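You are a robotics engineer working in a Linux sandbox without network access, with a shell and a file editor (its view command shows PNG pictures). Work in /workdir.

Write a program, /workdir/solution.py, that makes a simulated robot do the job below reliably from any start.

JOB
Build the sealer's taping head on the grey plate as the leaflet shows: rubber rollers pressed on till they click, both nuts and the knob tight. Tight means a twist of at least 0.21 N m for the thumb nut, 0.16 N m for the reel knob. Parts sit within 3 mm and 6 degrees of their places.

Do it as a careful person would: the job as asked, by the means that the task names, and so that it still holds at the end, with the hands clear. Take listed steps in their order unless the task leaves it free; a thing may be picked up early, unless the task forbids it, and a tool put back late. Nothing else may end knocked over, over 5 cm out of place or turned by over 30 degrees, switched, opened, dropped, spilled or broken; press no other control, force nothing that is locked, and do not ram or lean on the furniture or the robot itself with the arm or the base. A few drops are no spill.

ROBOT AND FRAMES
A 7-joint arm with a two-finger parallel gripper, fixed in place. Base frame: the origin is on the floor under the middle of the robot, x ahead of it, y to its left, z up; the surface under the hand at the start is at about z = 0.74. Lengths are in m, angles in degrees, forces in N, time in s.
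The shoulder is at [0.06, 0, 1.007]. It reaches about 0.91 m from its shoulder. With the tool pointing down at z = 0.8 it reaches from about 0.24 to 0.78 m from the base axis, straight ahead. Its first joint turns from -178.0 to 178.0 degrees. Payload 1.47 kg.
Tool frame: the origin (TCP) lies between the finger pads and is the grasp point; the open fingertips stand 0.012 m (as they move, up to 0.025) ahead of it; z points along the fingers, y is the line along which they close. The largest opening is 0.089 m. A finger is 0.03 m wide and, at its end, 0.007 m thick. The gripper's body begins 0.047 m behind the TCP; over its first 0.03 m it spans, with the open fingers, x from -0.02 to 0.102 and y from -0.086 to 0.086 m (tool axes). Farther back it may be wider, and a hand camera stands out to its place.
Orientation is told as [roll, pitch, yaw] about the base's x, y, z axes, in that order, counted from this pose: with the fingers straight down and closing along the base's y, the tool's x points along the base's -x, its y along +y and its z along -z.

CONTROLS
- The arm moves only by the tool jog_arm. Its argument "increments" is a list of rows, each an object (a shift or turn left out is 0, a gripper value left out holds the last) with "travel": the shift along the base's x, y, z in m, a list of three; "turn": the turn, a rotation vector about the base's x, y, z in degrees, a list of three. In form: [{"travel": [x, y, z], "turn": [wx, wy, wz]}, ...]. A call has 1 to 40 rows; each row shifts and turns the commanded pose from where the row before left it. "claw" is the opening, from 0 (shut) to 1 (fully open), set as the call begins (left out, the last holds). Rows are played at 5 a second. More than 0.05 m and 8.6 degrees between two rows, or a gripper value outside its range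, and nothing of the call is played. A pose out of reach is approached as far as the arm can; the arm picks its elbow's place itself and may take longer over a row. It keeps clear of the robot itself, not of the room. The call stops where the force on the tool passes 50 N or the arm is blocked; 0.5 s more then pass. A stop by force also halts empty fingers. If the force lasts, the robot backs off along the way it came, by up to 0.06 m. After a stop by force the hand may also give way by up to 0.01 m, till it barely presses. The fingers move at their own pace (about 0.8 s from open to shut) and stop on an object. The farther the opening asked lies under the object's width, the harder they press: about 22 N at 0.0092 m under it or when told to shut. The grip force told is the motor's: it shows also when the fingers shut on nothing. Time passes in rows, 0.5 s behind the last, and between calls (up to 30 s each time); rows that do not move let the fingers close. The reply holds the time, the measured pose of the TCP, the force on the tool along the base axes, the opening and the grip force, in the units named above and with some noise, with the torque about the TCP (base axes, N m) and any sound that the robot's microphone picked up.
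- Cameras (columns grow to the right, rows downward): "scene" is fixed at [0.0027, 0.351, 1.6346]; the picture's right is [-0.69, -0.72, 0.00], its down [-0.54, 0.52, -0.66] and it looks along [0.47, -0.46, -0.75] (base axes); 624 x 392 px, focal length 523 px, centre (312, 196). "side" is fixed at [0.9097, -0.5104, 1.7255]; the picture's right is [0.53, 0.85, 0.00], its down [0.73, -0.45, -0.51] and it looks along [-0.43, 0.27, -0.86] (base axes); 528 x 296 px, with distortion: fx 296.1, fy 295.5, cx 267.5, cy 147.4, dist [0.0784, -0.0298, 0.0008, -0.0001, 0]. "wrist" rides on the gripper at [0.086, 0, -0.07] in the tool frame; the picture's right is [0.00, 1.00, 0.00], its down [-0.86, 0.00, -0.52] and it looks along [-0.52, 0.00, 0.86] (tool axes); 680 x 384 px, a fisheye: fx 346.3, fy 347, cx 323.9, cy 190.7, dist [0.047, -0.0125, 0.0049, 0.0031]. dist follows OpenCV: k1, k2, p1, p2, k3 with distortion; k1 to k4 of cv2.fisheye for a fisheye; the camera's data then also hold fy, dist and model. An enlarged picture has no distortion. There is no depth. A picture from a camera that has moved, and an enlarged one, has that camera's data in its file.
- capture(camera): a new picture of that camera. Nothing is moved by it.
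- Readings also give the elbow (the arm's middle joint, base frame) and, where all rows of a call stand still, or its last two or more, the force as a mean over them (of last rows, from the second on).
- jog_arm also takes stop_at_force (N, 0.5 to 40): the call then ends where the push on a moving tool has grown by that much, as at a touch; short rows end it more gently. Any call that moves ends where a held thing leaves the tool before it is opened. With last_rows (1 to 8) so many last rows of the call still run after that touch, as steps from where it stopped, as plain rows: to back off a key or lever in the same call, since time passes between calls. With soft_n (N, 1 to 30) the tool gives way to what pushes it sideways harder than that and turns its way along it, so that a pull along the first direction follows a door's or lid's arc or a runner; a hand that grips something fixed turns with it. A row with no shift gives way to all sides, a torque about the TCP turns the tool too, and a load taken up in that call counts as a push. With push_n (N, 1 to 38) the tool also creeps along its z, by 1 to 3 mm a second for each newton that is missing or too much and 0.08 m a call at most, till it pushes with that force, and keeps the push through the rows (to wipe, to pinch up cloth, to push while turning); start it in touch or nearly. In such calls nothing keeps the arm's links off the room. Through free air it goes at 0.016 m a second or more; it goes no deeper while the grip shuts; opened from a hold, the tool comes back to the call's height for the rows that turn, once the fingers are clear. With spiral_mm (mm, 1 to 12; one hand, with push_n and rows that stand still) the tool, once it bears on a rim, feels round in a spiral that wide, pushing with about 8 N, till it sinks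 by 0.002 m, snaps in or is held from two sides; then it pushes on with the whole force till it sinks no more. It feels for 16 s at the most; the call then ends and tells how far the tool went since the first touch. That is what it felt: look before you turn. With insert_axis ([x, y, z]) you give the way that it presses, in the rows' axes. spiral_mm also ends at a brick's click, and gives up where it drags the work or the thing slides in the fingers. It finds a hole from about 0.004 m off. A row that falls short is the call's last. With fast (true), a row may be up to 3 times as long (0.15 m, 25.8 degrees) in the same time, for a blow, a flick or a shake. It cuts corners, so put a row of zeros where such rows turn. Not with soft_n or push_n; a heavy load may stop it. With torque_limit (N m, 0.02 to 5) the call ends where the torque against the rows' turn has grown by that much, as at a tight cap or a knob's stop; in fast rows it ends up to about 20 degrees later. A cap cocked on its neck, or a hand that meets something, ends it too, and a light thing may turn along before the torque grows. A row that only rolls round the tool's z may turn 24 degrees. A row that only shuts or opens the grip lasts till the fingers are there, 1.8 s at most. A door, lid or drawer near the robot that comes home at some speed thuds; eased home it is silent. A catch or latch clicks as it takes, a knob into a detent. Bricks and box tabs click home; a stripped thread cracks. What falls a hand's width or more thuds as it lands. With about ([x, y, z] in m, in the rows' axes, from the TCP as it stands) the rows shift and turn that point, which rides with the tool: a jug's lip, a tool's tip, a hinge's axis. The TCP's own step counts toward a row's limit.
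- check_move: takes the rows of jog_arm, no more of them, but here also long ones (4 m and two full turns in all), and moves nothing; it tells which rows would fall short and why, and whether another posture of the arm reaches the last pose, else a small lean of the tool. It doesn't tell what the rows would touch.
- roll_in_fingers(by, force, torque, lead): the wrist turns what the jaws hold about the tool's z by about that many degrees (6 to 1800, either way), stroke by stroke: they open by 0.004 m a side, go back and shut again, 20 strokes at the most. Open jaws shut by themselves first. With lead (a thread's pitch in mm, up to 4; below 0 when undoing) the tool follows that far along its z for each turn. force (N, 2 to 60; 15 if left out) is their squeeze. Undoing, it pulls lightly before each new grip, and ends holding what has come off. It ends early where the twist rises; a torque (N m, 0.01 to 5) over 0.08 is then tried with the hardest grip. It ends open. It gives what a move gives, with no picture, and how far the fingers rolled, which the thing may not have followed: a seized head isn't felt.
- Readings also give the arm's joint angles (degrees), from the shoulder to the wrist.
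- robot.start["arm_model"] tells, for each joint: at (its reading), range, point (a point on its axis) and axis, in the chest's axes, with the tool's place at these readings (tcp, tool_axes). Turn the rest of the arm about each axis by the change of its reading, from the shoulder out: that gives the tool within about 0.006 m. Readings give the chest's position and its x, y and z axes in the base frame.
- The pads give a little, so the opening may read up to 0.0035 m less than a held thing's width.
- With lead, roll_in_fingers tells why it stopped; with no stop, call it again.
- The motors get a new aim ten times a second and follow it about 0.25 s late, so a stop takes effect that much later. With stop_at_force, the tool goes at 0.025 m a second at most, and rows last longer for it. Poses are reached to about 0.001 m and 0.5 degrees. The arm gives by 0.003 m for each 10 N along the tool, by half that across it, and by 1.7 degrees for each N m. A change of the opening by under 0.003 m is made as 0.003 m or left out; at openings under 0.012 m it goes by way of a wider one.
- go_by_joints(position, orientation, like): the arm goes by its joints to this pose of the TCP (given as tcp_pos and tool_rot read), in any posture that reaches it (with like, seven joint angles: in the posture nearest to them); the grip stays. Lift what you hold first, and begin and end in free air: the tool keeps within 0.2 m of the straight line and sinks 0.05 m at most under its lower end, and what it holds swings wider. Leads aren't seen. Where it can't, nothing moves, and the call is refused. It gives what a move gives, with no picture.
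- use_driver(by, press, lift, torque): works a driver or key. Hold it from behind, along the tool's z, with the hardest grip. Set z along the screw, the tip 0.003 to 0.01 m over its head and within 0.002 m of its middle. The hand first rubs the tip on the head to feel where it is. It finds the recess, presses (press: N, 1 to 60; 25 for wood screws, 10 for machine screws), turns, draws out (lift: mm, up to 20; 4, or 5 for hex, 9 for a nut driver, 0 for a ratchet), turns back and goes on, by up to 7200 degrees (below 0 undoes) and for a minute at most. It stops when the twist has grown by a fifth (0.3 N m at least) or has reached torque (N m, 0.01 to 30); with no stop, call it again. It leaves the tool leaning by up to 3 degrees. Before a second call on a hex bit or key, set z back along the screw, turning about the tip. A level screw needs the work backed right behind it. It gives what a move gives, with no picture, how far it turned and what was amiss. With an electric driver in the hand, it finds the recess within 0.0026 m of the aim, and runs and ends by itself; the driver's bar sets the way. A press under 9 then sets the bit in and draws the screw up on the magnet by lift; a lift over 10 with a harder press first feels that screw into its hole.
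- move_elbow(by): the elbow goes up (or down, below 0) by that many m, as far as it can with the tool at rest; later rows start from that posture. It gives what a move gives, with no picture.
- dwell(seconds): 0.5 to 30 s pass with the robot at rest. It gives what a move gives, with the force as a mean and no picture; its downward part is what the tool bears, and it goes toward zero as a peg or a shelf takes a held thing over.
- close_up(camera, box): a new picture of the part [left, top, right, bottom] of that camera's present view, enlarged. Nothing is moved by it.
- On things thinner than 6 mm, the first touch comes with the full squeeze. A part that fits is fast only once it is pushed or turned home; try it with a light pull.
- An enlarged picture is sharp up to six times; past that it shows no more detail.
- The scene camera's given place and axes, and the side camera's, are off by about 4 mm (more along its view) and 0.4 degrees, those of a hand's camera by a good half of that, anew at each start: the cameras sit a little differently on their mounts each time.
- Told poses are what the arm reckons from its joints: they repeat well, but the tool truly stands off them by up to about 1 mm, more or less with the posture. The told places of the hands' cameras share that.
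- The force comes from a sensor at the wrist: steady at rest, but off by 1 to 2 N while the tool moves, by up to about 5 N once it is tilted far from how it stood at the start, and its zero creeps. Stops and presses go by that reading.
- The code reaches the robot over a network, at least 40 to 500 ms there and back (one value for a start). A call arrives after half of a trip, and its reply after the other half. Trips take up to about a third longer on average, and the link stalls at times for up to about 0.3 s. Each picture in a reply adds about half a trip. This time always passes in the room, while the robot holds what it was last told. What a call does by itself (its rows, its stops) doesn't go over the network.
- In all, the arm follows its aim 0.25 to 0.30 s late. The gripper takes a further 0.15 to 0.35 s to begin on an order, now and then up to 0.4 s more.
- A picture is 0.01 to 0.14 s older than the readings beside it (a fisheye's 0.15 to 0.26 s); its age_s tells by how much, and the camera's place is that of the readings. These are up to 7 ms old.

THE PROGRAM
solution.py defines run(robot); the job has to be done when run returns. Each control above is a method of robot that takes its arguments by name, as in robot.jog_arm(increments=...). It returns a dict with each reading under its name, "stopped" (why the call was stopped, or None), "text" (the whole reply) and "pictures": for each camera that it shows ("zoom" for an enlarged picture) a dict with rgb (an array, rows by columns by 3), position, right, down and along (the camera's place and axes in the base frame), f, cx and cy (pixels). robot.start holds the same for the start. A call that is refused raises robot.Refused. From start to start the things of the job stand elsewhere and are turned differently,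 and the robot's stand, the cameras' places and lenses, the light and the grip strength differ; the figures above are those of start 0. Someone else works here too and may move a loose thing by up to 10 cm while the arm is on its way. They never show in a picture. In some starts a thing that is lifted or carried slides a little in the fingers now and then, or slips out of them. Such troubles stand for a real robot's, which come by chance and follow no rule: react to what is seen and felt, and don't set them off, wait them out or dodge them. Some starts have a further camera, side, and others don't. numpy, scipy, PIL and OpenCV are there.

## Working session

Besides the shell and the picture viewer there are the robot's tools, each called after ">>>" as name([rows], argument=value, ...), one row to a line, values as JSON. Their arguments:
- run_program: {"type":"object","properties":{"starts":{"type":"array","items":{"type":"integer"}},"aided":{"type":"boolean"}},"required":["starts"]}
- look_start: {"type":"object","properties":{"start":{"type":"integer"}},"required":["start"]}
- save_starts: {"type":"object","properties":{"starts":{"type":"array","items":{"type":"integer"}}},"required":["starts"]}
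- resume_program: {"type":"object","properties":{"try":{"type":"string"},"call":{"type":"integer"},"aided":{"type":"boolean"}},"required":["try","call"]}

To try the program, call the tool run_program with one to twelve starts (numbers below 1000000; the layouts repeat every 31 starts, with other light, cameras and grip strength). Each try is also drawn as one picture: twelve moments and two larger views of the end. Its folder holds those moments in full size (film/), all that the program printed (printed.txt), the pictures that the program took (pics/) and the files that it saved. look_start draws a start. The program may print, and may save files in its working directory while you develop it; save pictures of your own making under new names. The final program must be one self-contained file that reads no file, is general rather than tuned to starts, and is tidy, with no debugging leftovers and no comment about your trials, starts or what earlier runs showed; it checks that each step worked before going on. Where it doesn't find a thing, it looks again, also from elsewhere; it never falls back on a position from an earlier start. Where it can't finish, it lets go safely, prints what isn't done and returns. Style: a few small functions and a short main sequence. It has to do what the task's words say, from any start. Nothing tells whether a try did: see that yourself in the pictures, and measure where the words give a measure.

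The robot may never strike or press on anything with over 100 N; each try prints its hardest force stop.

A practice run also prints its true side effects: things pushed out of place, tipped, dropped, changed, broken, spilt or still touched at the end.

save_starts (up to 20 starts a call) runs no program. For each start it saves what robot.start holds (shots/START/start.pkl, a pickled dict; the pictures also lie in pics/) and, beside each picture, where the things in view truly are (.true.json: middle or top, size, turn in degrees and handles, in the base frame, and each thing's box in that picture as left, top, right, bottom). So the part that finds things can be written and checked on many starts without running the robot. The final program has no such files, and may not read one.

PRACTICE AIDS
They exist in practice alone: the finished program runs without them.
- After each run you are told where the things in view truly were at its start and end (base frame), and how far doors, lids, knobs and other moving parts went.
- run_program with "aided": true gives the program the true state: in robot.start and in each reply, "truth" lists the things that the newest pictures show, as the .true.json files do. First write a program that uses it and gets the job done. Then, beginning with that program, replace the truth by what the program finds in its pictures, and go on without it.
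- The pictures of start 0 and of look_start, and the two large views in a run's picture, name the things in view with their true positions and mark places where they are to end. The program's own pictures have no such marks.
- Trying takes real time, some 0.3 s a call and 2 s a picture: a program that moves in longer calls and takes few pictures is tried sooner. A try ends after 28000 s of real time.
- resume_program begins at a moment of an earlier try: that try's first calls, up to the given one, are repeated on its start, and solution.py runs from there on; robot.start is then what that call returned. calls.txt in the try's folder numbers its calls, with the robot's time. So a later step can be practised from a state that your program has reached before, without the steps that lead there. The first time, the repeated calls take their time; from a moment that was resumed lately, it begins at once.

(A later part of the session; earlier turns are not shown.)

>>> run_program(starts=[123,61,92])

```text
start 123: the program ran to its end; ended at 113 s after 32 calls; force stops 0; side effects: none; picture: runs/048_start123/film.png
truly, at the start (base frame, m): taping head plate middle [0.272, 0.528, 0.784], turned -1.0 degrees; long swing arm middle [-0.248, 0.418, 0.77], turned -128.0 degrees; short swing arm middle [-0.07, 0.39, 0.77], turned -12.0 degrees; knurled roller middle [-0.006, 0.528, 0.775], turned -159.0 degrees; guide roller middle [-0.079, 0.661, 0.767], turned -122.0 degrees; spacer tube middle [0.044, 0.291, 0.769], turned 121.0 degrees; spacer tube middle [0.178, 0.649, 0.769], turned -97.0 degrees; wiping brush middle [-0.08, 0.323, 0.764], turned 79.0 degrees; cover plate middle [0.121, 0.361, 0.748], turned -9.0 degrees; reel hub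 middle [0.525, 0.437, 0.772], turned 178.0 degrees; parcel tape roll middle [0.676, 0.523, 0.764], turned 151.0 degrees; rubber roller middle [-0.143, 0.644, 0.757], turned 49.0 degrees; rubber roller middle [0.029, 0.435, 0.757], turned -110.0 degrees; thumb nut middle [0.288, 0.322, 0.747], turned 92.0 degrees; thumb nut middle [0.385, 0.306, 0.747], turned -165.0 degrees; reel knob middle [0.508, 0.328, 0.75], turned 145.0 degrees
truly, at the end (base frame, m): taping head plate middle [0.272, 0.528, 0.784], turned -1.0 degrees; long swing arm middle [-0.248, 0.418, 0.77], turned -128.0 degrees; short swing arm middle [-0.07, 0.39, 0.77], turned -12.0 degrees; knurled roller middle [-0.006, 0.528, 0.775], turned -159.0 degrees; guide roller middle [-0.079, 0.661, 0.767], turned -122.0 degrees; spacer tube middle [0.044, 0.291, 0.769], turned 121.0 degrees; spacer tube middle [0.178, 0.649, 0.769], turned -97.0 degrees; wiping brush middle [-0.08, 0.323, 0.764], turned 79.0 degrees; cover plate middle [0.121, 0.361, 0.748], turned -9.0 degrees; reel hub middle [0.525, 0.437, 0.772], turned 178.0 degrees; parcel tape roll middle [0.676, 0.523, 0.764], turned 151.0 degrees; rubber roller middle [-0.143, 0.644, 0.757], turned 49.0 degrees; rubber roller middle [0.029, 0.435, 0.757], turned -110.0 degrees; thumb nut middle [0.288, 0.322, 0.747], turned 92.0 degrees; thumb nut middle [0.385, 0.306, 0.747], turned -165.0 degrees; reel knob middle [0.508, 0.328, 0.75], turned 145.0 degrees

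start 61: the program ran to its end; ended at 124 s after 31 calls; force stops 0; side effects: none; picture: runs/048_start61/film.png
truly, at the start (base frame, m): taping head plate middle [0.272, 0.528, 0.784], turned -1.0 degrees; long swing arm middle [-0.248, 0.418, 0.77], turned -128.0 degrees; short swing arm middle [-0.07, 0.39, 0.77], turned -12.0 degrees; knurled roller middle [-0.006, 0.528, 0.775], turned -159.0 degrees; guide roller middle [-0.079, 0.661, 0.767], turned -122.0 degrees; spacer tube middle [0.044, 0.291, 0.769], turned 121.0 degrees; spacer tube middle [0.178, 0.649, 0.769], turned -97.0 degrees; wiping brush middle [-0.08, 0.323, 0.764], turned 79.0 degrees; cover plate middle [0.121, 0.361, 0.748], turned -9.0 degrees; reel hub middle [0.525, 0.437, 0.772], turned 178.0 degrees; parcel tape roll middle [0.676, 0.523, 0.764], turned 151.0 degrees; rubber roller middle [-0.143, 0.644, 0.757], turned 49.0 degrees; rubber roller middle [0.029, 0.435, 0.757], turned -110.0 degrees; thumb nut middle [0.288, 0.322, 0.747], turned 92.0 degrees; thumb nut middle [0.385, 0.306, 0.747], turned -165.0 degrees; reel knob middle [0.508, 0.328, 0.75], turned 145.0 degrees
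truly, at the end (base frame, m): taping head plate middle [0.272, 0.528, 0.784], turned -1.0 degrees; long swing arm middle [-0.248, 0.418, 0.77], turned -128.0 degrees; short swing arm middle [-0.07, 0.39, 0.77], turned -12.0 degrees; knurled roller middle [-0.006, 0.528, 0.775], turned -159.0 degrees; guide roller middle [-0.079, 0.661, 0.767], turned -122.0 degrees; spacer tube middle [0.044, 0.291, 0.769], turned 121.0 degrees; spacer tube middle [0.178, 0.649, 0.769], turned -97.0 degrees; wiping brush middle [-0.08, 0.323, 0.764], turned 79.0 degrees; cover plate middle [0.121, 0.361, 0.748], turned -9.0 degrees; reel hub middle [0.525, 0.437, 0.772], turned 178.0 degrees; parcel tape roll middle [0.676, 0.523, 0.764], turned 151.0 degrees; rubber roller middle [-0.143, 0.644, 0.757], turned 49.0 degrees; rubber roller middle [0.029, 0.435, 0.757], turned -110.0 degrees; thumb nut middle [0.288, 0.322, 0.747], turned 92.0 degrees; thumb nut middle [0.385, 0.306, 0.747], turned -165.0 degrees; reel knob middle [0.508, 0.328, 0.75], turned 145.0 degrees

start 92: the program ran to its end; ended at 120 s after 31 calls; force stops 0; side effects: none; picture: runs/048_start92/film.png
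truly, at the start (base frame, m): taping head plate middle [0.272, 0.528, 0.784], turned -1.0 degrees; long swing arm middle [-0.248, 0.418, 0.77], turned -128.0 degrees; short swing arm middle [-0.07, 0.39, 0.77], turned -12.0 degrees; knurled roller middle [-0.006, 0.528, 0.775], turned -159.0 degrees; guide roller middle [-0.079, 0.661, 0.767], turned -122.0 degrees; spacer tube middle [0.044, 0.291, 0.769], turned 121.0 degrees; spacer tube middle [0.178, 0.649, 0.769], turned -97.0 degrees; wiping brush middle [-0.08, 0.323, 0.764], turned 79.0 degrees; cover plate middle [0.121, 0.361, 0.748], turned -9.0 degrees; reel hub middle [0.525, 0.437, 0.772], turned 178.0 degrees; parcel tape roll middle [0.676, 0.523, 0.764], turned 151.0 degrees; rubber roller middle [-0.143, 0.644, 0.757], turned 49.0 degrees; rubber roller middle [0.029, 0.435, 0.757], turned -110.0 degrees; thumb nut middle [0.288, 0.322, 0.747], turned 92.0 degrees; thumb nut middle [0.385, 0.306, 0.747], turned -165.0 degrees; reel knob middle [0.508, 0.328, 0.75], turned 145.0 degrees
truly, at the end (base frame, m): taping head plate middle [0.272, 0.528, 0.784], turned -1.0 degrees; long swing arm middle [-0.248, 0.418, 0.77], turned -128.0 degrees; short swing arm middle [-0.07, 0.39, 0.77], turned -12.0 degrees; knurled roller middle [-0.006, 0.528, 0.775], turned -159.0 degrees; guide roller middle [-0.079, 0.661, 0.767], turned -122.0 degrees; spacer tube middle [0.044, 0.291, 0.769], turned 121.0 degrees; spacer tube middle [0.178, 0.649, 0.769], turned -97.0 degrees; wiping brush middle [-0.08, 0.323, 0.764], turned 79.0 degrees; cover plate middle [0.121, 0.361, 0.748], turned -9.0 degrees; reel hub middle [0.525, 0.437, 0.772], turned 178.0 degrees; parcel tape roll middle [0.676, 0.523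, 0.764], turned 151.0 degrees; rubber roller middle [-0.143, 0.644, 0.757], turned 49.0 degrees; rubber roller middle [0.029, 0.435, 0.757], turned -110.0 degrees; thumb nut middle [0.288, 0.322, 0.747], turned 92.0 degrees; thumb nut middle [0.385, 0.306, 0.747], turned -165.0 degrees; reel knob middle [0.508, 0.328, 0.75], turned 145.0 degrees
```

```bash
cd /workdir; for d in runs/048*; do echo $d; cat $d/log.txt | cut -c1-230; done
```

```text
runs/048_start123
home 0 q [85. 26. -1. 98.  0. 56. 90.] elbow [0.077, 0.177, 1.2461] z 0.8700 None ["joints allow a turn about the tool's z of: [90.0, -300.0]"]
fwd q [136.  53. -73.  94.  53.  74. 175.] elbow [-0.0821, 0.2059, 1.1691] z 0.8701 None ['out of reach, approached as far as the arm can: row 18 (row 18: the ar', "joints allow a turn about the tool's z of: [0.0, -360.0]"]
fwd q [136.  53. -72.  94.  52.  73. 176.] elbow [-0.08, 0.206, 1.1709] z 0.8703 None ['out of reach, approached as far as the arm can: row 18 (row 18: the ar', "joints allow a turn about the tool's z of: [0.0, -360.0]"]
fwd q [136.  54. -73.  94.  53.  74. 175.] elbow [-0.0829, 0.2059, 1.1679] z 0.8703 None ['out of reach, approached as far as the arm can: row 18 (row 18: the ar', "joints allow a turn about the tool's z of: [0.0, -360.0]"]
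fwd q [136.  54. -73.  94.  53.  74. 175.] elbow [-0.082, 0.2061, 1.168] z 0.8701 None ['out of reach, approached as far as the arm can: row 18 (row 18: the ar', "joints allow a turn about the tool's z of: [0.0, -360.0]"]
fwd q [136.  54. -73.  94.  54.  74. 175.] elbow [-0.0829, 0.2061, 1.1679] z 0.8698 None ['out of reach, approached as far as the arm can: row 18 (row 18: the ar', "joints allow a turn about the tool's z of: [0.0, -360.0]"]
fwd q [136.  54. -73.  95.  54.  74. 175.] elbow [-0.0822, 0.206, 1.1679] z 0.8701 None ['out of reach, approached as far as the arm can: row 18 (row 18: the ar', "joints allow a turn about the tool's z of: [0.0, -360.0]"]
fwd q [136.  53. -73.  94.  53.  74. 176.] elbow [-0.0811, 0.206, 1.1689] z 0.8705 None ['out of reach, approached as far as the arm can: row 18 (row 18: the ar', "joints allow a turn about the tool's z of: [0.0, -360.0]"]
fwd q [136.  53. -72.  94.  53.  74. 176.] elbow [-0.081, 0.2059, 1.17] z 0.8702 None ['out of reach, approached as far as the arm can: row 18 (row 18: the ar', "joints allow a turn about the tool's z of: [0.0, -360.0]"]
fwd q [136.  54. -73.  94.  54.  74. 175.] elbow [-0.0829, 0.206, 1.1669] z 0.8705 None ['out of reach, approached as far as the arm can: row 18 (row 18: the ar', "joints allow a turn about the tool's z of: [0.0, -360.0]"]
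fwd q [136.  54. -73.  94.  53.  74. 174.] elbow [-0.082, 0.2059, 1.168] z 0.8703 None ['out of reach, approached as far as the arm can: row 18 (row 18: the ar', "joints allow a turn about the tool's z of: [0.0, -360.0]"]
fwd q [136.  54. -73.  94.  54.  74. 175.] elbow [-0.0819, 0.2069, 1.1671] z 0.8702 None ['out of reach, approached as far as the arm can: row 18 (row 18: the ar', "joints allow a turn about the tool's z of: [0.0, -360.0]"]
fwd q [136.  54. -73.  94.  54.  74. 175.] elbow [-0.0821, 0.2069, 1.167] z 0.8705 None ['out of reach, approached as far as the arm can: row 18 (row 18: the ar', "joints allow a turn about the tool's z of: [0.0, -360.0]"]
back q [128.  41. -56.  96.  37.  64.  67.] elbow [-0.0371, 0.1948, 1.2099] z 0.8707 None ["joints allow a turn about the tool's z of: [110.0, -260.0]"]
fwd q [136.  54. -73.  94.  54.  74. 175.] elbow [-0.082, 0.2061, 1.1678] z 0.8701 None ['out of reach, approached as far as the arm can: row 18 (row 18: the ar', "joints allow a turn about the tool's z of: [0.0, -360.0]"]
up q [137.  52. -76.  92.  52.  77. 176.] elbow [-0.0809, 0.2019, 1.1751] z 0.8986 None ['out of reach, approached as far as the arm can: row 2 (row 2: the arm ', "joints allow a turn about the tool's z of: [0.0, -360.0]"]
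elbow 0.1 q [137.  52. -76.  92.  52.  77. 176.] elbow [-0.0799, 0.202, 1.175] z 0.8985 None ['out of reach, approached as far as the arm can: row 1']
elbow 0.1 q [137.  52. -76.  92.  52.  77. 176.] elbow [-0.0799, 0.202, 1.175] z 0.8985 None ['out of reach, approached as far as the arm can: row 1']
up q [137.  52. -76.  92.  52.  77. 176.] elbow [-0.0799, 0.202, 1.175] z 0.8985 None ['out of reach, approached as far as the arm can: row 1 (row 1: the arm ', "joints allow a turn about the tool's z of: [0.0, -360.0]"]
runs/048_start61
home 1 q [85. 26. -2. 98.  1. 56. 89.] elbow [0.0759, 0.1771, 1.246] z 0.8702 None ["joints allow a turn about the tool's z of: [90.0, -300.0]"]
fwd q [136.  54. -73.  94.  53.  74. 175.] elbow [-0.081, 0.206, 1.168] z 0.8697 None ['out of reach, approached as far as the arm can: row 18 (row 18: the ar', "joints allow a turn about the tool's z of: [0.0, -360.0]"]
fwd q [136.  53. -73.  95.  53.  73. 176.] elbow [-0.082, 0.2049, 1.1701] z 0.8701 None ['out of reach, approached as far as the arm can: row 18 (row 18: the ar', "joints allow a turn about the tool's z of: [0.0, -360.0]"]
fwd q [136.  53. -72.  94.  53.  73. 176.] elbow [-0.08, 0.2059, 1.1699] z 0.8701 None ['out of reach, approached as far as the arm can: row 18 (row 18: the ar', "joints allow a turn about the tool's z of: [0.0, -360.0]"]
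fwd q [136.  54. -73.  94.  53.  74. 175.] elbow [-0.0819, 0.206, 1.1678] z 0.8698 None ['out of reach, approached as far as the arm can: row 18 (row 18: the ar', "joints allow a turn about the tool's z of: [0.0, -360.0]"]
fwd q [136.  53. -72.  94.  53.  73. 176.] elbow [-0.081, 0.205, 1.1701] z 0.8701 None ['out of reach, approached as far as the arm can: row 18 (row 18: the ar', "joints allow a turn about the tool's z of: [0.0, -360.0]"]
fwd q [136.  54. -73.  94.  54.  74. 175.] elbow [-0.0829, 0.2061, 1.1681] z 0.8704 None ['out of reach, approached as far as the arm can: row 18 (row 18: the ar', "joints allow a turn about the tool's z of: [0.0, -360.0]"]
fwd q [136.  54. -73.  94.  53.  74. 175.] elbow [-0.0808, 0.2069, 1.1691] z 0.8702 None ['out of reach, approached as far as the arm can: row 18 (row 18: the ar', "joints allow a turn about the tool's z of: [0.0, -360.0]"]
fwd q [136.  54. -73.  94.  54.  74. 174.] elbow [-0.083, 0.2061, 1.1661] z 0.8704 None ['out of reach, approached as far as the arm can: row 18 (row 18: the ar', "joints allow a turn about the tool's z of: [0.0, -360.0]"]
fwd q [136.  53. -73.  94.  53.  74. 176.] elbow [-0.0811, 0.2059, 1.1689] z 0.8708 None ['out of reach, approached as far as the arm can: row 18 (row 18: the ar', "joints allow a turn about the tool's z of: [0.0, -360.0]"]
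fwd q [136.  54. -73.  94.  54.  74. 176.] elbow [-0.0831, 0.207, 1.167] z 0.8705 None ['out of reach, approached as far as the arm can: row 18 (row 18: the ar', "joints allow a turn about the tool's z of: [0.0, -360.0]"]
fwd q [136.  54. -73.  95.  53.  74. 176.] elbow [-0.083, 0.2051, 1.1679] z 0.8706 None ['out of reach, approached as far as the arm can: row 18 (row 18: the ar', "joints allow a turn about the tool's z of: [0.0, -360.0]"]
fwd q [136.  53. -73.  94.  53.  73. 176.] elbow [-0.0809, 0.2061, 1.17] z 0.8706 None ['out of reach, approached as far as the arm can: row 18 (row 18: the ar', "joints allow a turn about the tool's z of: [0.0, -360.0]"]
back q [128.  41. -56.  96.  37.  64.  67.] elbow [-0.037, 0.1937, 1.211] z 0.8710 None ["joints allow a turn about the tool's z of: [110.0, -260.0]"]
fwd q [136.  54. -73.  94.  53.  74. 175.] elbow [-0.081, 0.207, 1.1679] z 0.8702 None ['out of reach, approached as far as the arm can: row 18 (row 18: the ar', "joints allow a turn about the tool's z of: [0.0, -360.0]"]
up q [136.  53. -75.  93.  53.  76. 175.] elbow [-0.0819, 0.205, 1.17] z 0.8840 None ['out of reach, approached as far as the arm can: row 1 (row 1: the arm ', "joints allow a turn about the tool's z of: [0.0, -360.0]"]
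unwound q [125.  37. -52.  96.  32.  64.  37.] elbow [-0.0221, 0.1879, 1.2229] z 0.8841 None ["joints allow a turn about the tool's z of: [140.0, -230.0]"]
up q [126.  33. -54.  92.  28.  70.  39.] elbow [-0.0139, 0.1762, 1.2361] z 0.9344 None ["joints allow a turn about the tool's z of: [140.0, -230.0]"]
runs/048_start92
home 2 q [86. 26. -2. 98.  1. 56. 89.] elbow [0.0738, 0.1771, 1.246] z 0.8703 None ["joints allow a turn about the tool's z of: [90.0, -300.0]"]
fwd q [136.  53. -73.  94.  53.  73. 175.] elbow [-0.0821, 0.2051, 1.1689] z 0.8704 None ['out of reach, approached as far as the arm can: row 18 (row 18: the ar', "joints allow a turn about the tool's z of: [0.0, -360.0]"]
fwd q [136.  53. -72.  94.  53.  73. 176.] elbow [-0.0789, 0.2058, 1.1712] z 0.8696 None ['out of reach, approached as far as the arm can: row 18 (row 18: the ar', "joints allow a turn about the tool's z of: [0.0, -360.0]"]
fwd q [136.  54. -73.  94.  53.  73. 176.] elbow [-0.082, 0.206, 1.169] z 0.8700 None ['out of reach, approached as far as the arm can: row 18 (row 18: the ar', "joints allow a turn about the tool's z of: [0.0, -360.0]"]
fwd q [136.  54. -74.  94.  54.  74. 175.] elbow [-0.0831, 0.206, 1.1668] z 0.8702 None ['out of reach, approached as far as the arm can: row 18 (row 18: the ar', "joints allow a turn about the tool's z of: [0.0, -360.0]"]
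fwd q [136.  54. -73.  94.  54.  74. 175.] elbow [-0.0829, 0.206, 1.1671] z 0.8699 None ['out of reach, approached as far as the arm can: row 18 (row 18: the ar', "joints allow a turn about the tool's z of: [0.0, -360.0]"]
fwd q [136.  54. -73.  94.  54.  74. 175.] elbow [-0.0831, 0.207, 1.1672] z 0.8701 None ['out of reach, approached as far as the arm can: row 18 (row 18: the ar', "joints allow a turn about the tool's z of: [0.0, -360.0]"]
fwd q [136.  54. -73.  94.  53.  74. 174.] elbow [-0.0821, 0.2061, 1.1679] z 0.8704 None ['out of reach, approached as far as the arm can: row 18 (row 18: the ar', "joints allow a turn about the tool's z of: [0.0, -360.0]"]
fwd q [136.  54. -73.  94.  54.  74. 175.] elbow [-0.0822, 0.206, 1.1681] z 0.8703 None ['out of reach, approached as far as the arm can: row 18 (row 18: the ar', "joints allow a turn about the tool's z of: [0.0, -360.0]"]
fwd q [136.  54. -73.  94.  54.  74. 176.] elbow [-0.083, 0.2062, 1.167] z 0.8698 None ['out of reach, approached as far as the arm can: row 18 (row 18: the ar', "joints allow a turn about the tool's z of: [0.0, -360.0]"]
fwd q [136.  53. -73.  94.  53.  74. 176.] elbow [-0.0811, 0.2062, 1.1698] z 0.8705 None ['out of reach, approached as far as the arm can: row 18 (row 18: the ar', "joints allow a turn about the tool's z of: [0.0, -360.0]"]
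fwd q [136.  54. -73.  94.  53.  74. 175.] elbow [-0.0808, 0.2061, 1.1679] z 0.8698 None ['out of reach, approached as far as the arm can: row 18 (row 18: the ar', "joints allow a turn about the tool's z of: [0.0, -360.0]"]
fwd q [136.  54. -73.  94.  54.  74. 176.] elbow [-0.083, 0.2058, 1.1671] z 0.8703 None ['out of reach, approached as far as the arm can: row 18 (row 18: the ar', "joints allow a turn about the tool's z of: [0.0, -360.0]"]
back q [128.  41. -56.  96.  37.  64.  67.] elbow [-0.0371, 0.1949, 1.2097] z 0.8707 None ["joints allow a turn about the tool's z of: [110.0, -260.0]"]
fwd q [136.  54. -73.  94.  54.  74. 176.] elbow [-0.082, 0.206, 1.1679] z 0.8702 None ['out of reach, approached as far as the arm can: row 18 (row 18: the ar', "joints allow a turn about the tool's z of: [0.0, -360.0]"]
up q [136.  53. -73.  94.  53.  74. 176.] elbow [-0.081, 0.2053, 1.1699] z 0.8760 None ['out of reach, approached as far as the arm can: row 1 (row 1: the arm ', "joints allow a turn about the tool's z of: [0.0, -360.0]"]
True
fly q [  83.   23.    2.   94.   -1.   63. -152.] elbow [0.0789, 0.1611, 1.2558] z 0.9263 None []
up q [  82.   21.    3.   88.   -1.   71. -152.] elbow [0.0791, 0.153, 1.2619] z 0.9755 None ["joints allow a turn about the tool's z of: [340.0, -20.0]"]
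```

```bash
cd /workdir && cat build.sh && wc -l v_*.py m_*.py && cat m_act.py
```

```text
#!/bin/bash
cd /workdir; cat v_core.py v_parts.py v_fit.py v_find.py v_search.py m_arm.py m_plan.py m_bench.py m_act.py "$@" > solution.py; python3 -c "import ast;ast.parse(open('solution.py').read())"
  135 v_core.py
   96 v_find.py
  139 v_fit.py
   51 v_parts.py
  257 v_search.py
  309 m_act.py
  158 m_arm.py
  214 m_bench.py
  217 m_plan.py
 1576 total


# ---------------------------------------------------------------- handling the parts

TORQUES = {'nut': 0.32, 'knob': 0.25}
PITCH = 1.25
NUDGES = [(0, 0), (-1, 0), (0, 0), (1, 0), (-0.5, 1), (-0.5, -1), (-2, 0), (1, 1), (1, -1), (-1.5, 1.5), (-1.5, -1.5), (2, 0), (0, 2), (0, -2)]
PARTLY = 0.33  # the share of its edges that a picture must bear out of a thing that is half covered


def confirm(bench, thing, reaches):
    """Look closely at a resting part and correct its pose; returns the correction."""
    def fitted(guess, reaches=(7, 4, 2.5, 1.5)):
        return settle(guess, [view], bench.hand.mount, bench.others(thing), reaches)

    kind, view = thing.kind, bench.hand.look_closely(thing.outline)
    share, found = fitted(thing, reaches)
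    if share < 0.65:
        borne, nearby = top(map(fitted, round_about(kind, thing.pose, 11 * MM)))
        share, found = (borne, nearby) if borne > max(share + 0.15, 0.55) else (share, found)
    if kind in CAPS and tilt(thing.pose) < 45:
        borne, overturned = fitted(Thing(kind, found.pose @ pose((0, 0, SHAPES[kind][0].z1), OVERTURNED)))
        share, found = (borne, overturned) if borne > share + 0.1 else (share, found)
    if share < enough(kind):
        bench.lose(thing)
        raise Trouble(f'the {kind} is not where it was')
    change, as_planned = found.pose @ inv(thing.pose), found.is_like(thing)
    thing.pose = found.pose
    if not as_planned:
        raise Trouble(f'the {kind} has shifted')
    return change


def take(bench, thing, way):
    """Take hold of a part, looking at it on the way down and again before the fingers close."""
    hand, (grip, place, tool, _) = bench.hand, way
    thing.sure, thing.shunned = False, thing.shunned + [tool]
    hand.grip(grip.width + grip.spare)
    bench.travel(raised(tool, 0.08))
    for reaches in ((6, 4, 2.5, 1.5), (3, 2, 1.5)):
        change = confirm(bench, thing, reaches)
        place, tool = change @ place, change @ tool
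        hand.reach(raised(tool, hand.aim[2, 3] - tool[2, 3]), stop_at_force=6)
        hand.reach(tool, stop_at_force=6)
    hand.grip(0)
    if abs(hand.opening - grip.width + MM) > 4 * MM:
        raise Trouble(f'the fingers did not close on the {thing.kind}')
    bench.load, bench.grip, bench.held = thing, grip, inv(hand.pose) @ place
    bench.held[1, 3] -= (bench.held @ grip.frame)[1, 3]
    thing.sure, thing.shunned = True, thing.shunned[:-1]


def look_at_load(bench, target):
    """Measure how the part sits in the fingers, where it may have slid; returns the view, which also shows the target."""
    hand, thing = bench.hand, bench.load
    thing.pose, pads = hand.pose @ bench.held, hand.pose @ pose((0, 0, finger_reach(hand.opening) - PAD))
    view = hand.look_closely(np.vstack([thing.outline, target]))
    place, _, share = fit([view], hand.mount, thing, (1, 0.5, 0.15, 0.3, 0.4, 0.4), (3, 2, 1.2, 0.8), pivot=pads)
    share += 0.1
    for down, turn in ((0, 0), (6, 0), (3, 9), (3, -9), (12, 0), (6, 20), (6, -20)):
        guess = Thing(thing.kind, pads @ pose((0, 0, down * MM), (0, turn, 0)) @ inv(pads) @ thing.pose)
        slid, _, borne = fit([view], hand.mount, guess, (3, 0.5, 4, 0.5, 6, 1), (7, 4, 2.5, 1.5, 1, 0.8), pivot=pads)
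        if borne > share:
            place, share = slid, borne
    thing.pose, bench.held = place, inv(hand.pose) @ place
    return view


def let_go(bench):
    if bench.load:
        bench.load.pose = bench.hand.pose @ bench.held
    opening = bench.grip.width if bench.load else bench.hand.opening
    bench.load = None
    bench.hand.grip(opening + TO_LET_GO)


def set_down(bench, goal):
    """Stand or lay the held part on the table."""
    hand, thing = bench.hand, bench.load
    bench.travel(raised(goal @ inv(bench.held), 0.04))
    look_at_load(bench, goal[:3, 3])
    tool = goal @ inv(bench.held)
    hand.reach(raised(tool, 0.02), stop_at_force=6)
    hand.move(raised(tool, -0.005), stride=0.003, stop_at_force=4)
    if hand.pose[2, 3] > tool[2, 3] + 8 * MM:
        raise Trouble('something is in the way on the table')
    let_go(bench)
    thing.pose = goal
    bench.rise()


def take_aim(bench, step, seat):
    """From just over the pin, measure the part and its base; returns the share of the base that was borne out."""
    hand, base = bench.hand, bench.get(step.base)
    hover = raised(base.pose @ seat @ inv(bench.held), step.tip + 0.018)
    if np.hypot(*(hover - hand.aim)[:2, 3]) < 0.02:
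        hand.reach(hover)
    else:
        bench.travel(hover)
    view = look_at_load(bench, raised(base.pose @ seat, step.tip - 0.015)[:3, 3])
    spread = (1, 1, 0.03, 0.01, 0.01, 0.1 if step.base == 'plate' else 1)
    place, _, share = fit([view], hand.mount, base, spread, (3, 2, 1, 0.7), bench.others(base))
    if share > PARTLY:
        bench.follow(base, place)
    return share


def holds_fast(hand):
    """Try the held part with a light pull."""
    return bool(hand.move(raised(hand.aim, 0.012), stride=MM, stop_at_force=4))


def thread_takes(hand):
    """Give a nut its first part of a turn; returns whether it then holds."""
    turn = min(150, hand.arm.high[6] - hand.joints[6])
    hand.move(hand.aim @ pose((0, 0, PITCH * MM * turn / 360), (0, 0, turn)), torque_limit=0.1)
    return holds_fast(hand)


def put_on(bench, step, goal):
    """Bring the held part down over its pin till it sits or its thread has taken, a little aside after each miss; returns its seat."""
    hand, base = bench.hand, bench.get(step.base)
    seat, threaded = inv(base.pose) @ goal, step.kind in CAPS
    short = 9 * MM if step.base == 'plate' else 20 * MM
    for _ in range(7):
        if take_aim(bench, step, seat) < 0.45 or bench.misses % 5 == 4:
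            bench.find_plate_again()
            if take_aim(bench, step, seat) < 0.2:
                raise Trouble(f'the {step.base} is not where it was')
        nudge = np.multiply(NUDGES[bench.misses % len(NUDGES)], 0.9 if threaded else 1.5)
        tool, hand.sounds = nudged(base.pose @ seat @ inv(bench.held), (*nudge, 0)), ''
        if threaded and (tilt(tool) > 3 or abs(bench.held[0, 3]) > 3 * MM):
            raise Trouble(f'the {step.kind} sits askew in the fingers')
        bench.misses += 1
        hand.reach(raised(tool, step.tip + 3 * MM))
        hand.move(raised(tool, -4 * MM), stride=0.005, stop_at_force=8 if threaded else 10)
        if hand.pose[2, 3] - tool[2, 3] < short and (not threaded or thread_takes(hand)):
            bench.misses = 0
            return base.pose @ seat
        hand.move(raised(hand.aim, tool[2, 3] + step.tip + 0.018 - hand.aim[2, 3]), stride=0.005, stop_at_force=20)
    raise Trouble(f'the {step.kind} does not go on')


def tighten(hand, kind):
    """Roll a nut down its thread; returns whether it came tight."""
    for _ in range(8):
        stopped = hand.do('roll_in_fingers', by=1800, force=20, torque=TORQUES[kind], lead=PITCH)
        if stopped:
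            print(f'{kind}: {stopped}')
            felt = re.search(r'(\d+\.\d+) N m', stopped)
            return float(felt[1]) > 0.8 * TORQUES[kind] if felt else 'torque asked for' in stopped
    return False


def press_home(hand, goal):
    """Press a rubber roller down with the fingertips, astride its pin; returns whether it has clicked."""
    spin, opening = np.degrees(np.arctan2(-hand.aim[0, 1], hand.aim[1, 1])), 0.014
    tool = pose(goal[:3, 3] + (0, 0, 0.05 + finger_reach(opening)), (0, 0, spin)) @ DOWN
    if 'snap' not in hand.sounds:
        hand.reach(raised(hand.aim, tool[2, 3] + 0.025 - hand.aim[2, 3]))
        hand.grip(opening)
        hand.reach(raised(tool, 0.025))
        hand.move(raised(tool, -0.021), stride=0.002, stop_at_force=36)
        hand.move(raised(tool, 5 * MM))
    print('rubber roller:', 'clicked' if 'snap' in hand.sounds else 'no click')
    return 'snap' in hand.sounds


def height_over_seat(bench, thing, goal):
    """Look at a part that was let go; returns how far it stands proud, or None if it is not on its pin."""
    bench.hand.reach(raised(bench.hand.aim, 0.05))
    thing.pose = goal
    view = bench.hand.look_closely(thing.outline)
    fits = [fit([view], bench.hand.mount, Thing(thing.kind, raised(goal, height)), (0.5, 0.5, 3, 0.3, 0.3, 1), (4, 3, 2, 1.5),
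                bench.others(thing)) for height in (0, 8 * MM)]
    place, _, share = max(fits, key=lambda result: result[2])
    height = place[2, 3] - goal[2, 3]
    return height if share > PARTLY and height > -5 * MM else None


def fix_in_place(bench, step, thing, goal):
    """Put the held part on, fasten it and check it; returns whether it is fitted.

    A rubber roller that goes right down without a click is upside down, and will be turned over.
    """
    hand, again = bench.hand, np.linalg.norm(thing.pose[:3, 3] - goal[:3, 3]) < 0.016
    fast = again and holds_fast(hand)
    if not fast:
        goal = put_on(bench, step, goal)
    firm = step.kind in CAPS and tighten(hand, step.kind)
    let_go(bench)
    firm = firm or step.kind in RUBBERS and (press_home(hand, goal) or fast)
    height = height_over_seat(bench, thing, goal)
    if height is None and not firm:
        bench.lose(thing)
        raise Trouble(f'the {step.kind} is not on its pin')
    seated = again or (height or 0) < 3.5 * MM
    thing.fitted = seated and (firm or step.kind not in CAPS + RUBBERS)
    if not thing.fitted:
        thing.pose = raised(goal, height)
        if seated and step.kind in RUBBERS:
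            thing.pose, thing.keyed = thing.pose @ end_for_end(step.kind), True
    return thing.fitted


def is_there(bench, thing):
    """Make sure of a part before it is taken; one that isn't seen, or has foiled many grasps, is looked for anew."""
    if len(thing.shunned) > 3 or not (thing.sure or bench.examine(thing)):
        bench.lose(thing)
    return thing in bench.things


def drag_clear(bench, thing):
    """Draw a part that the fingers can't get round a little way over the table, under their tips."""
    hand, (tool, shift) = bench.hand, plan_drag(bench.arm, thing, bench.table, bench.obstacles(thing))
    if tool is not None:
        hand.grip(0)
        bench.travel(raised(tool, 0.015))
        if hand.move(raised(tool, -5 * MM), stride=0.003, stop_at_force=4):
            hand.move(pose(shift) @ hand.aim, stride=0.004, push_n=5, insert_axis=[0, 0, -1])
        bench.rise()


def make_ready(bench, thing, seats):
    """Move a part to where it can be taken upright, or else a loose neighbour out of its way."""
    near = cKDTree(thing.points)
    distance = {other: near.query(other.points)[0].min() for other in bench.things if other.kind in GRIPS and not other.fitted}
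    for part in sorted(distance, key=distance.get):
        if distance[part] < 0.05 and is_there(bench, part):
            way = plan_regrasp(bench.arm, part, bench.table, bench.obstacles(part), seats * (part is thing))
            if way:
                take(bench, part, way)
                return set_down(bench, way.goal)
    drag_clear(bench, thing)
    bench.lose(thing)
    raise Trouble(f'there is no room to take the {thing.kind}')


def fit_part(bench, step):
    """One try at a step; returns whether the part is fitted."""
    seats = [bench.get(step.base).pose @ step.seat @ pose(turn=(0, 0, yaw)) for yaw in step.yaws]
    bench.wanted = Thing(step.kind, seats[0])
    thing = bench.spare(step.kind)
    if not (thing and is_there(bench, thing)):
        return False
    way = plan(bench.arm, thing, GRIPS[thing.kind], [0], seats, bench.obstacles(thing))
    if not way:
        make_ready(bench, thing, seats)
        return False
    take(bench, thing, way)
    return fix_in_place(bench, step, thing, way.goal)


def lower(bench):
    """Bring the held part straight down till it touches."""
    drop = bench.carried(bench.hand.aim)[:, 2].min() - TABLE
    bench.hand.move(raised(bench.hand.aim, -drop), stop_at_force=4)


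def recover(bench):
    """After a trouble: put down what is still held, or look for what has fallen."""
    hand, thing = bench.hand, bench.load
    if thing and hand.reading['grip_force'] > 3 and hand.opening > bench.grip.width / 2:
        points = bench.obstacles(thing)
        for turn in ways_to_rest(thing.kind):
            goals = free_places(bench.arm, thing.kind, turn, bench.table, points)
            value, goal = best_goal(bench.arm, thing.kind, bench.grip, bench.held, goals, points)
            if value > 0:
                return set_down(bench, goal)
        lower(bench)
    let_go(bench)
    if thing:
        bench.lose(thing)
    bench.rise()


def give_up(bench):
    """Leave what is still held straight below, and draw the hand up."""
    with suppress(Trouble):
        if bench.load:
            lower(bench)
        let_go(bench)
        bench.rise()


def keep_trying(bench, action, tries):
    """Whether an action came off, with the bench put in order after each trouble."""
    troubled = False
    for _ in range(tries):
        try:
            if troubled:
                recover(bench)
            troubled = False
            if action() in (None, True):
                return True
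        except (Trouble, ValueError) as why:
            print('trouble:', why)
            troubled = True
    return False


def run(robot):
    bench, left = Bench(robot), list(STEPS)
    if keep_trying(bench, bench.survey, 3):
        while left and keep_trying(bench, lambda: fit_part(bench, left[0]), 20):
            left.pop(0)
    if not keep_trying(bench, lambda: recover(bench), 3):
        give_up(bench)
    print('not done: ' + ', '.join(step.kind for step in left) if left else 'the taping head is built')
```

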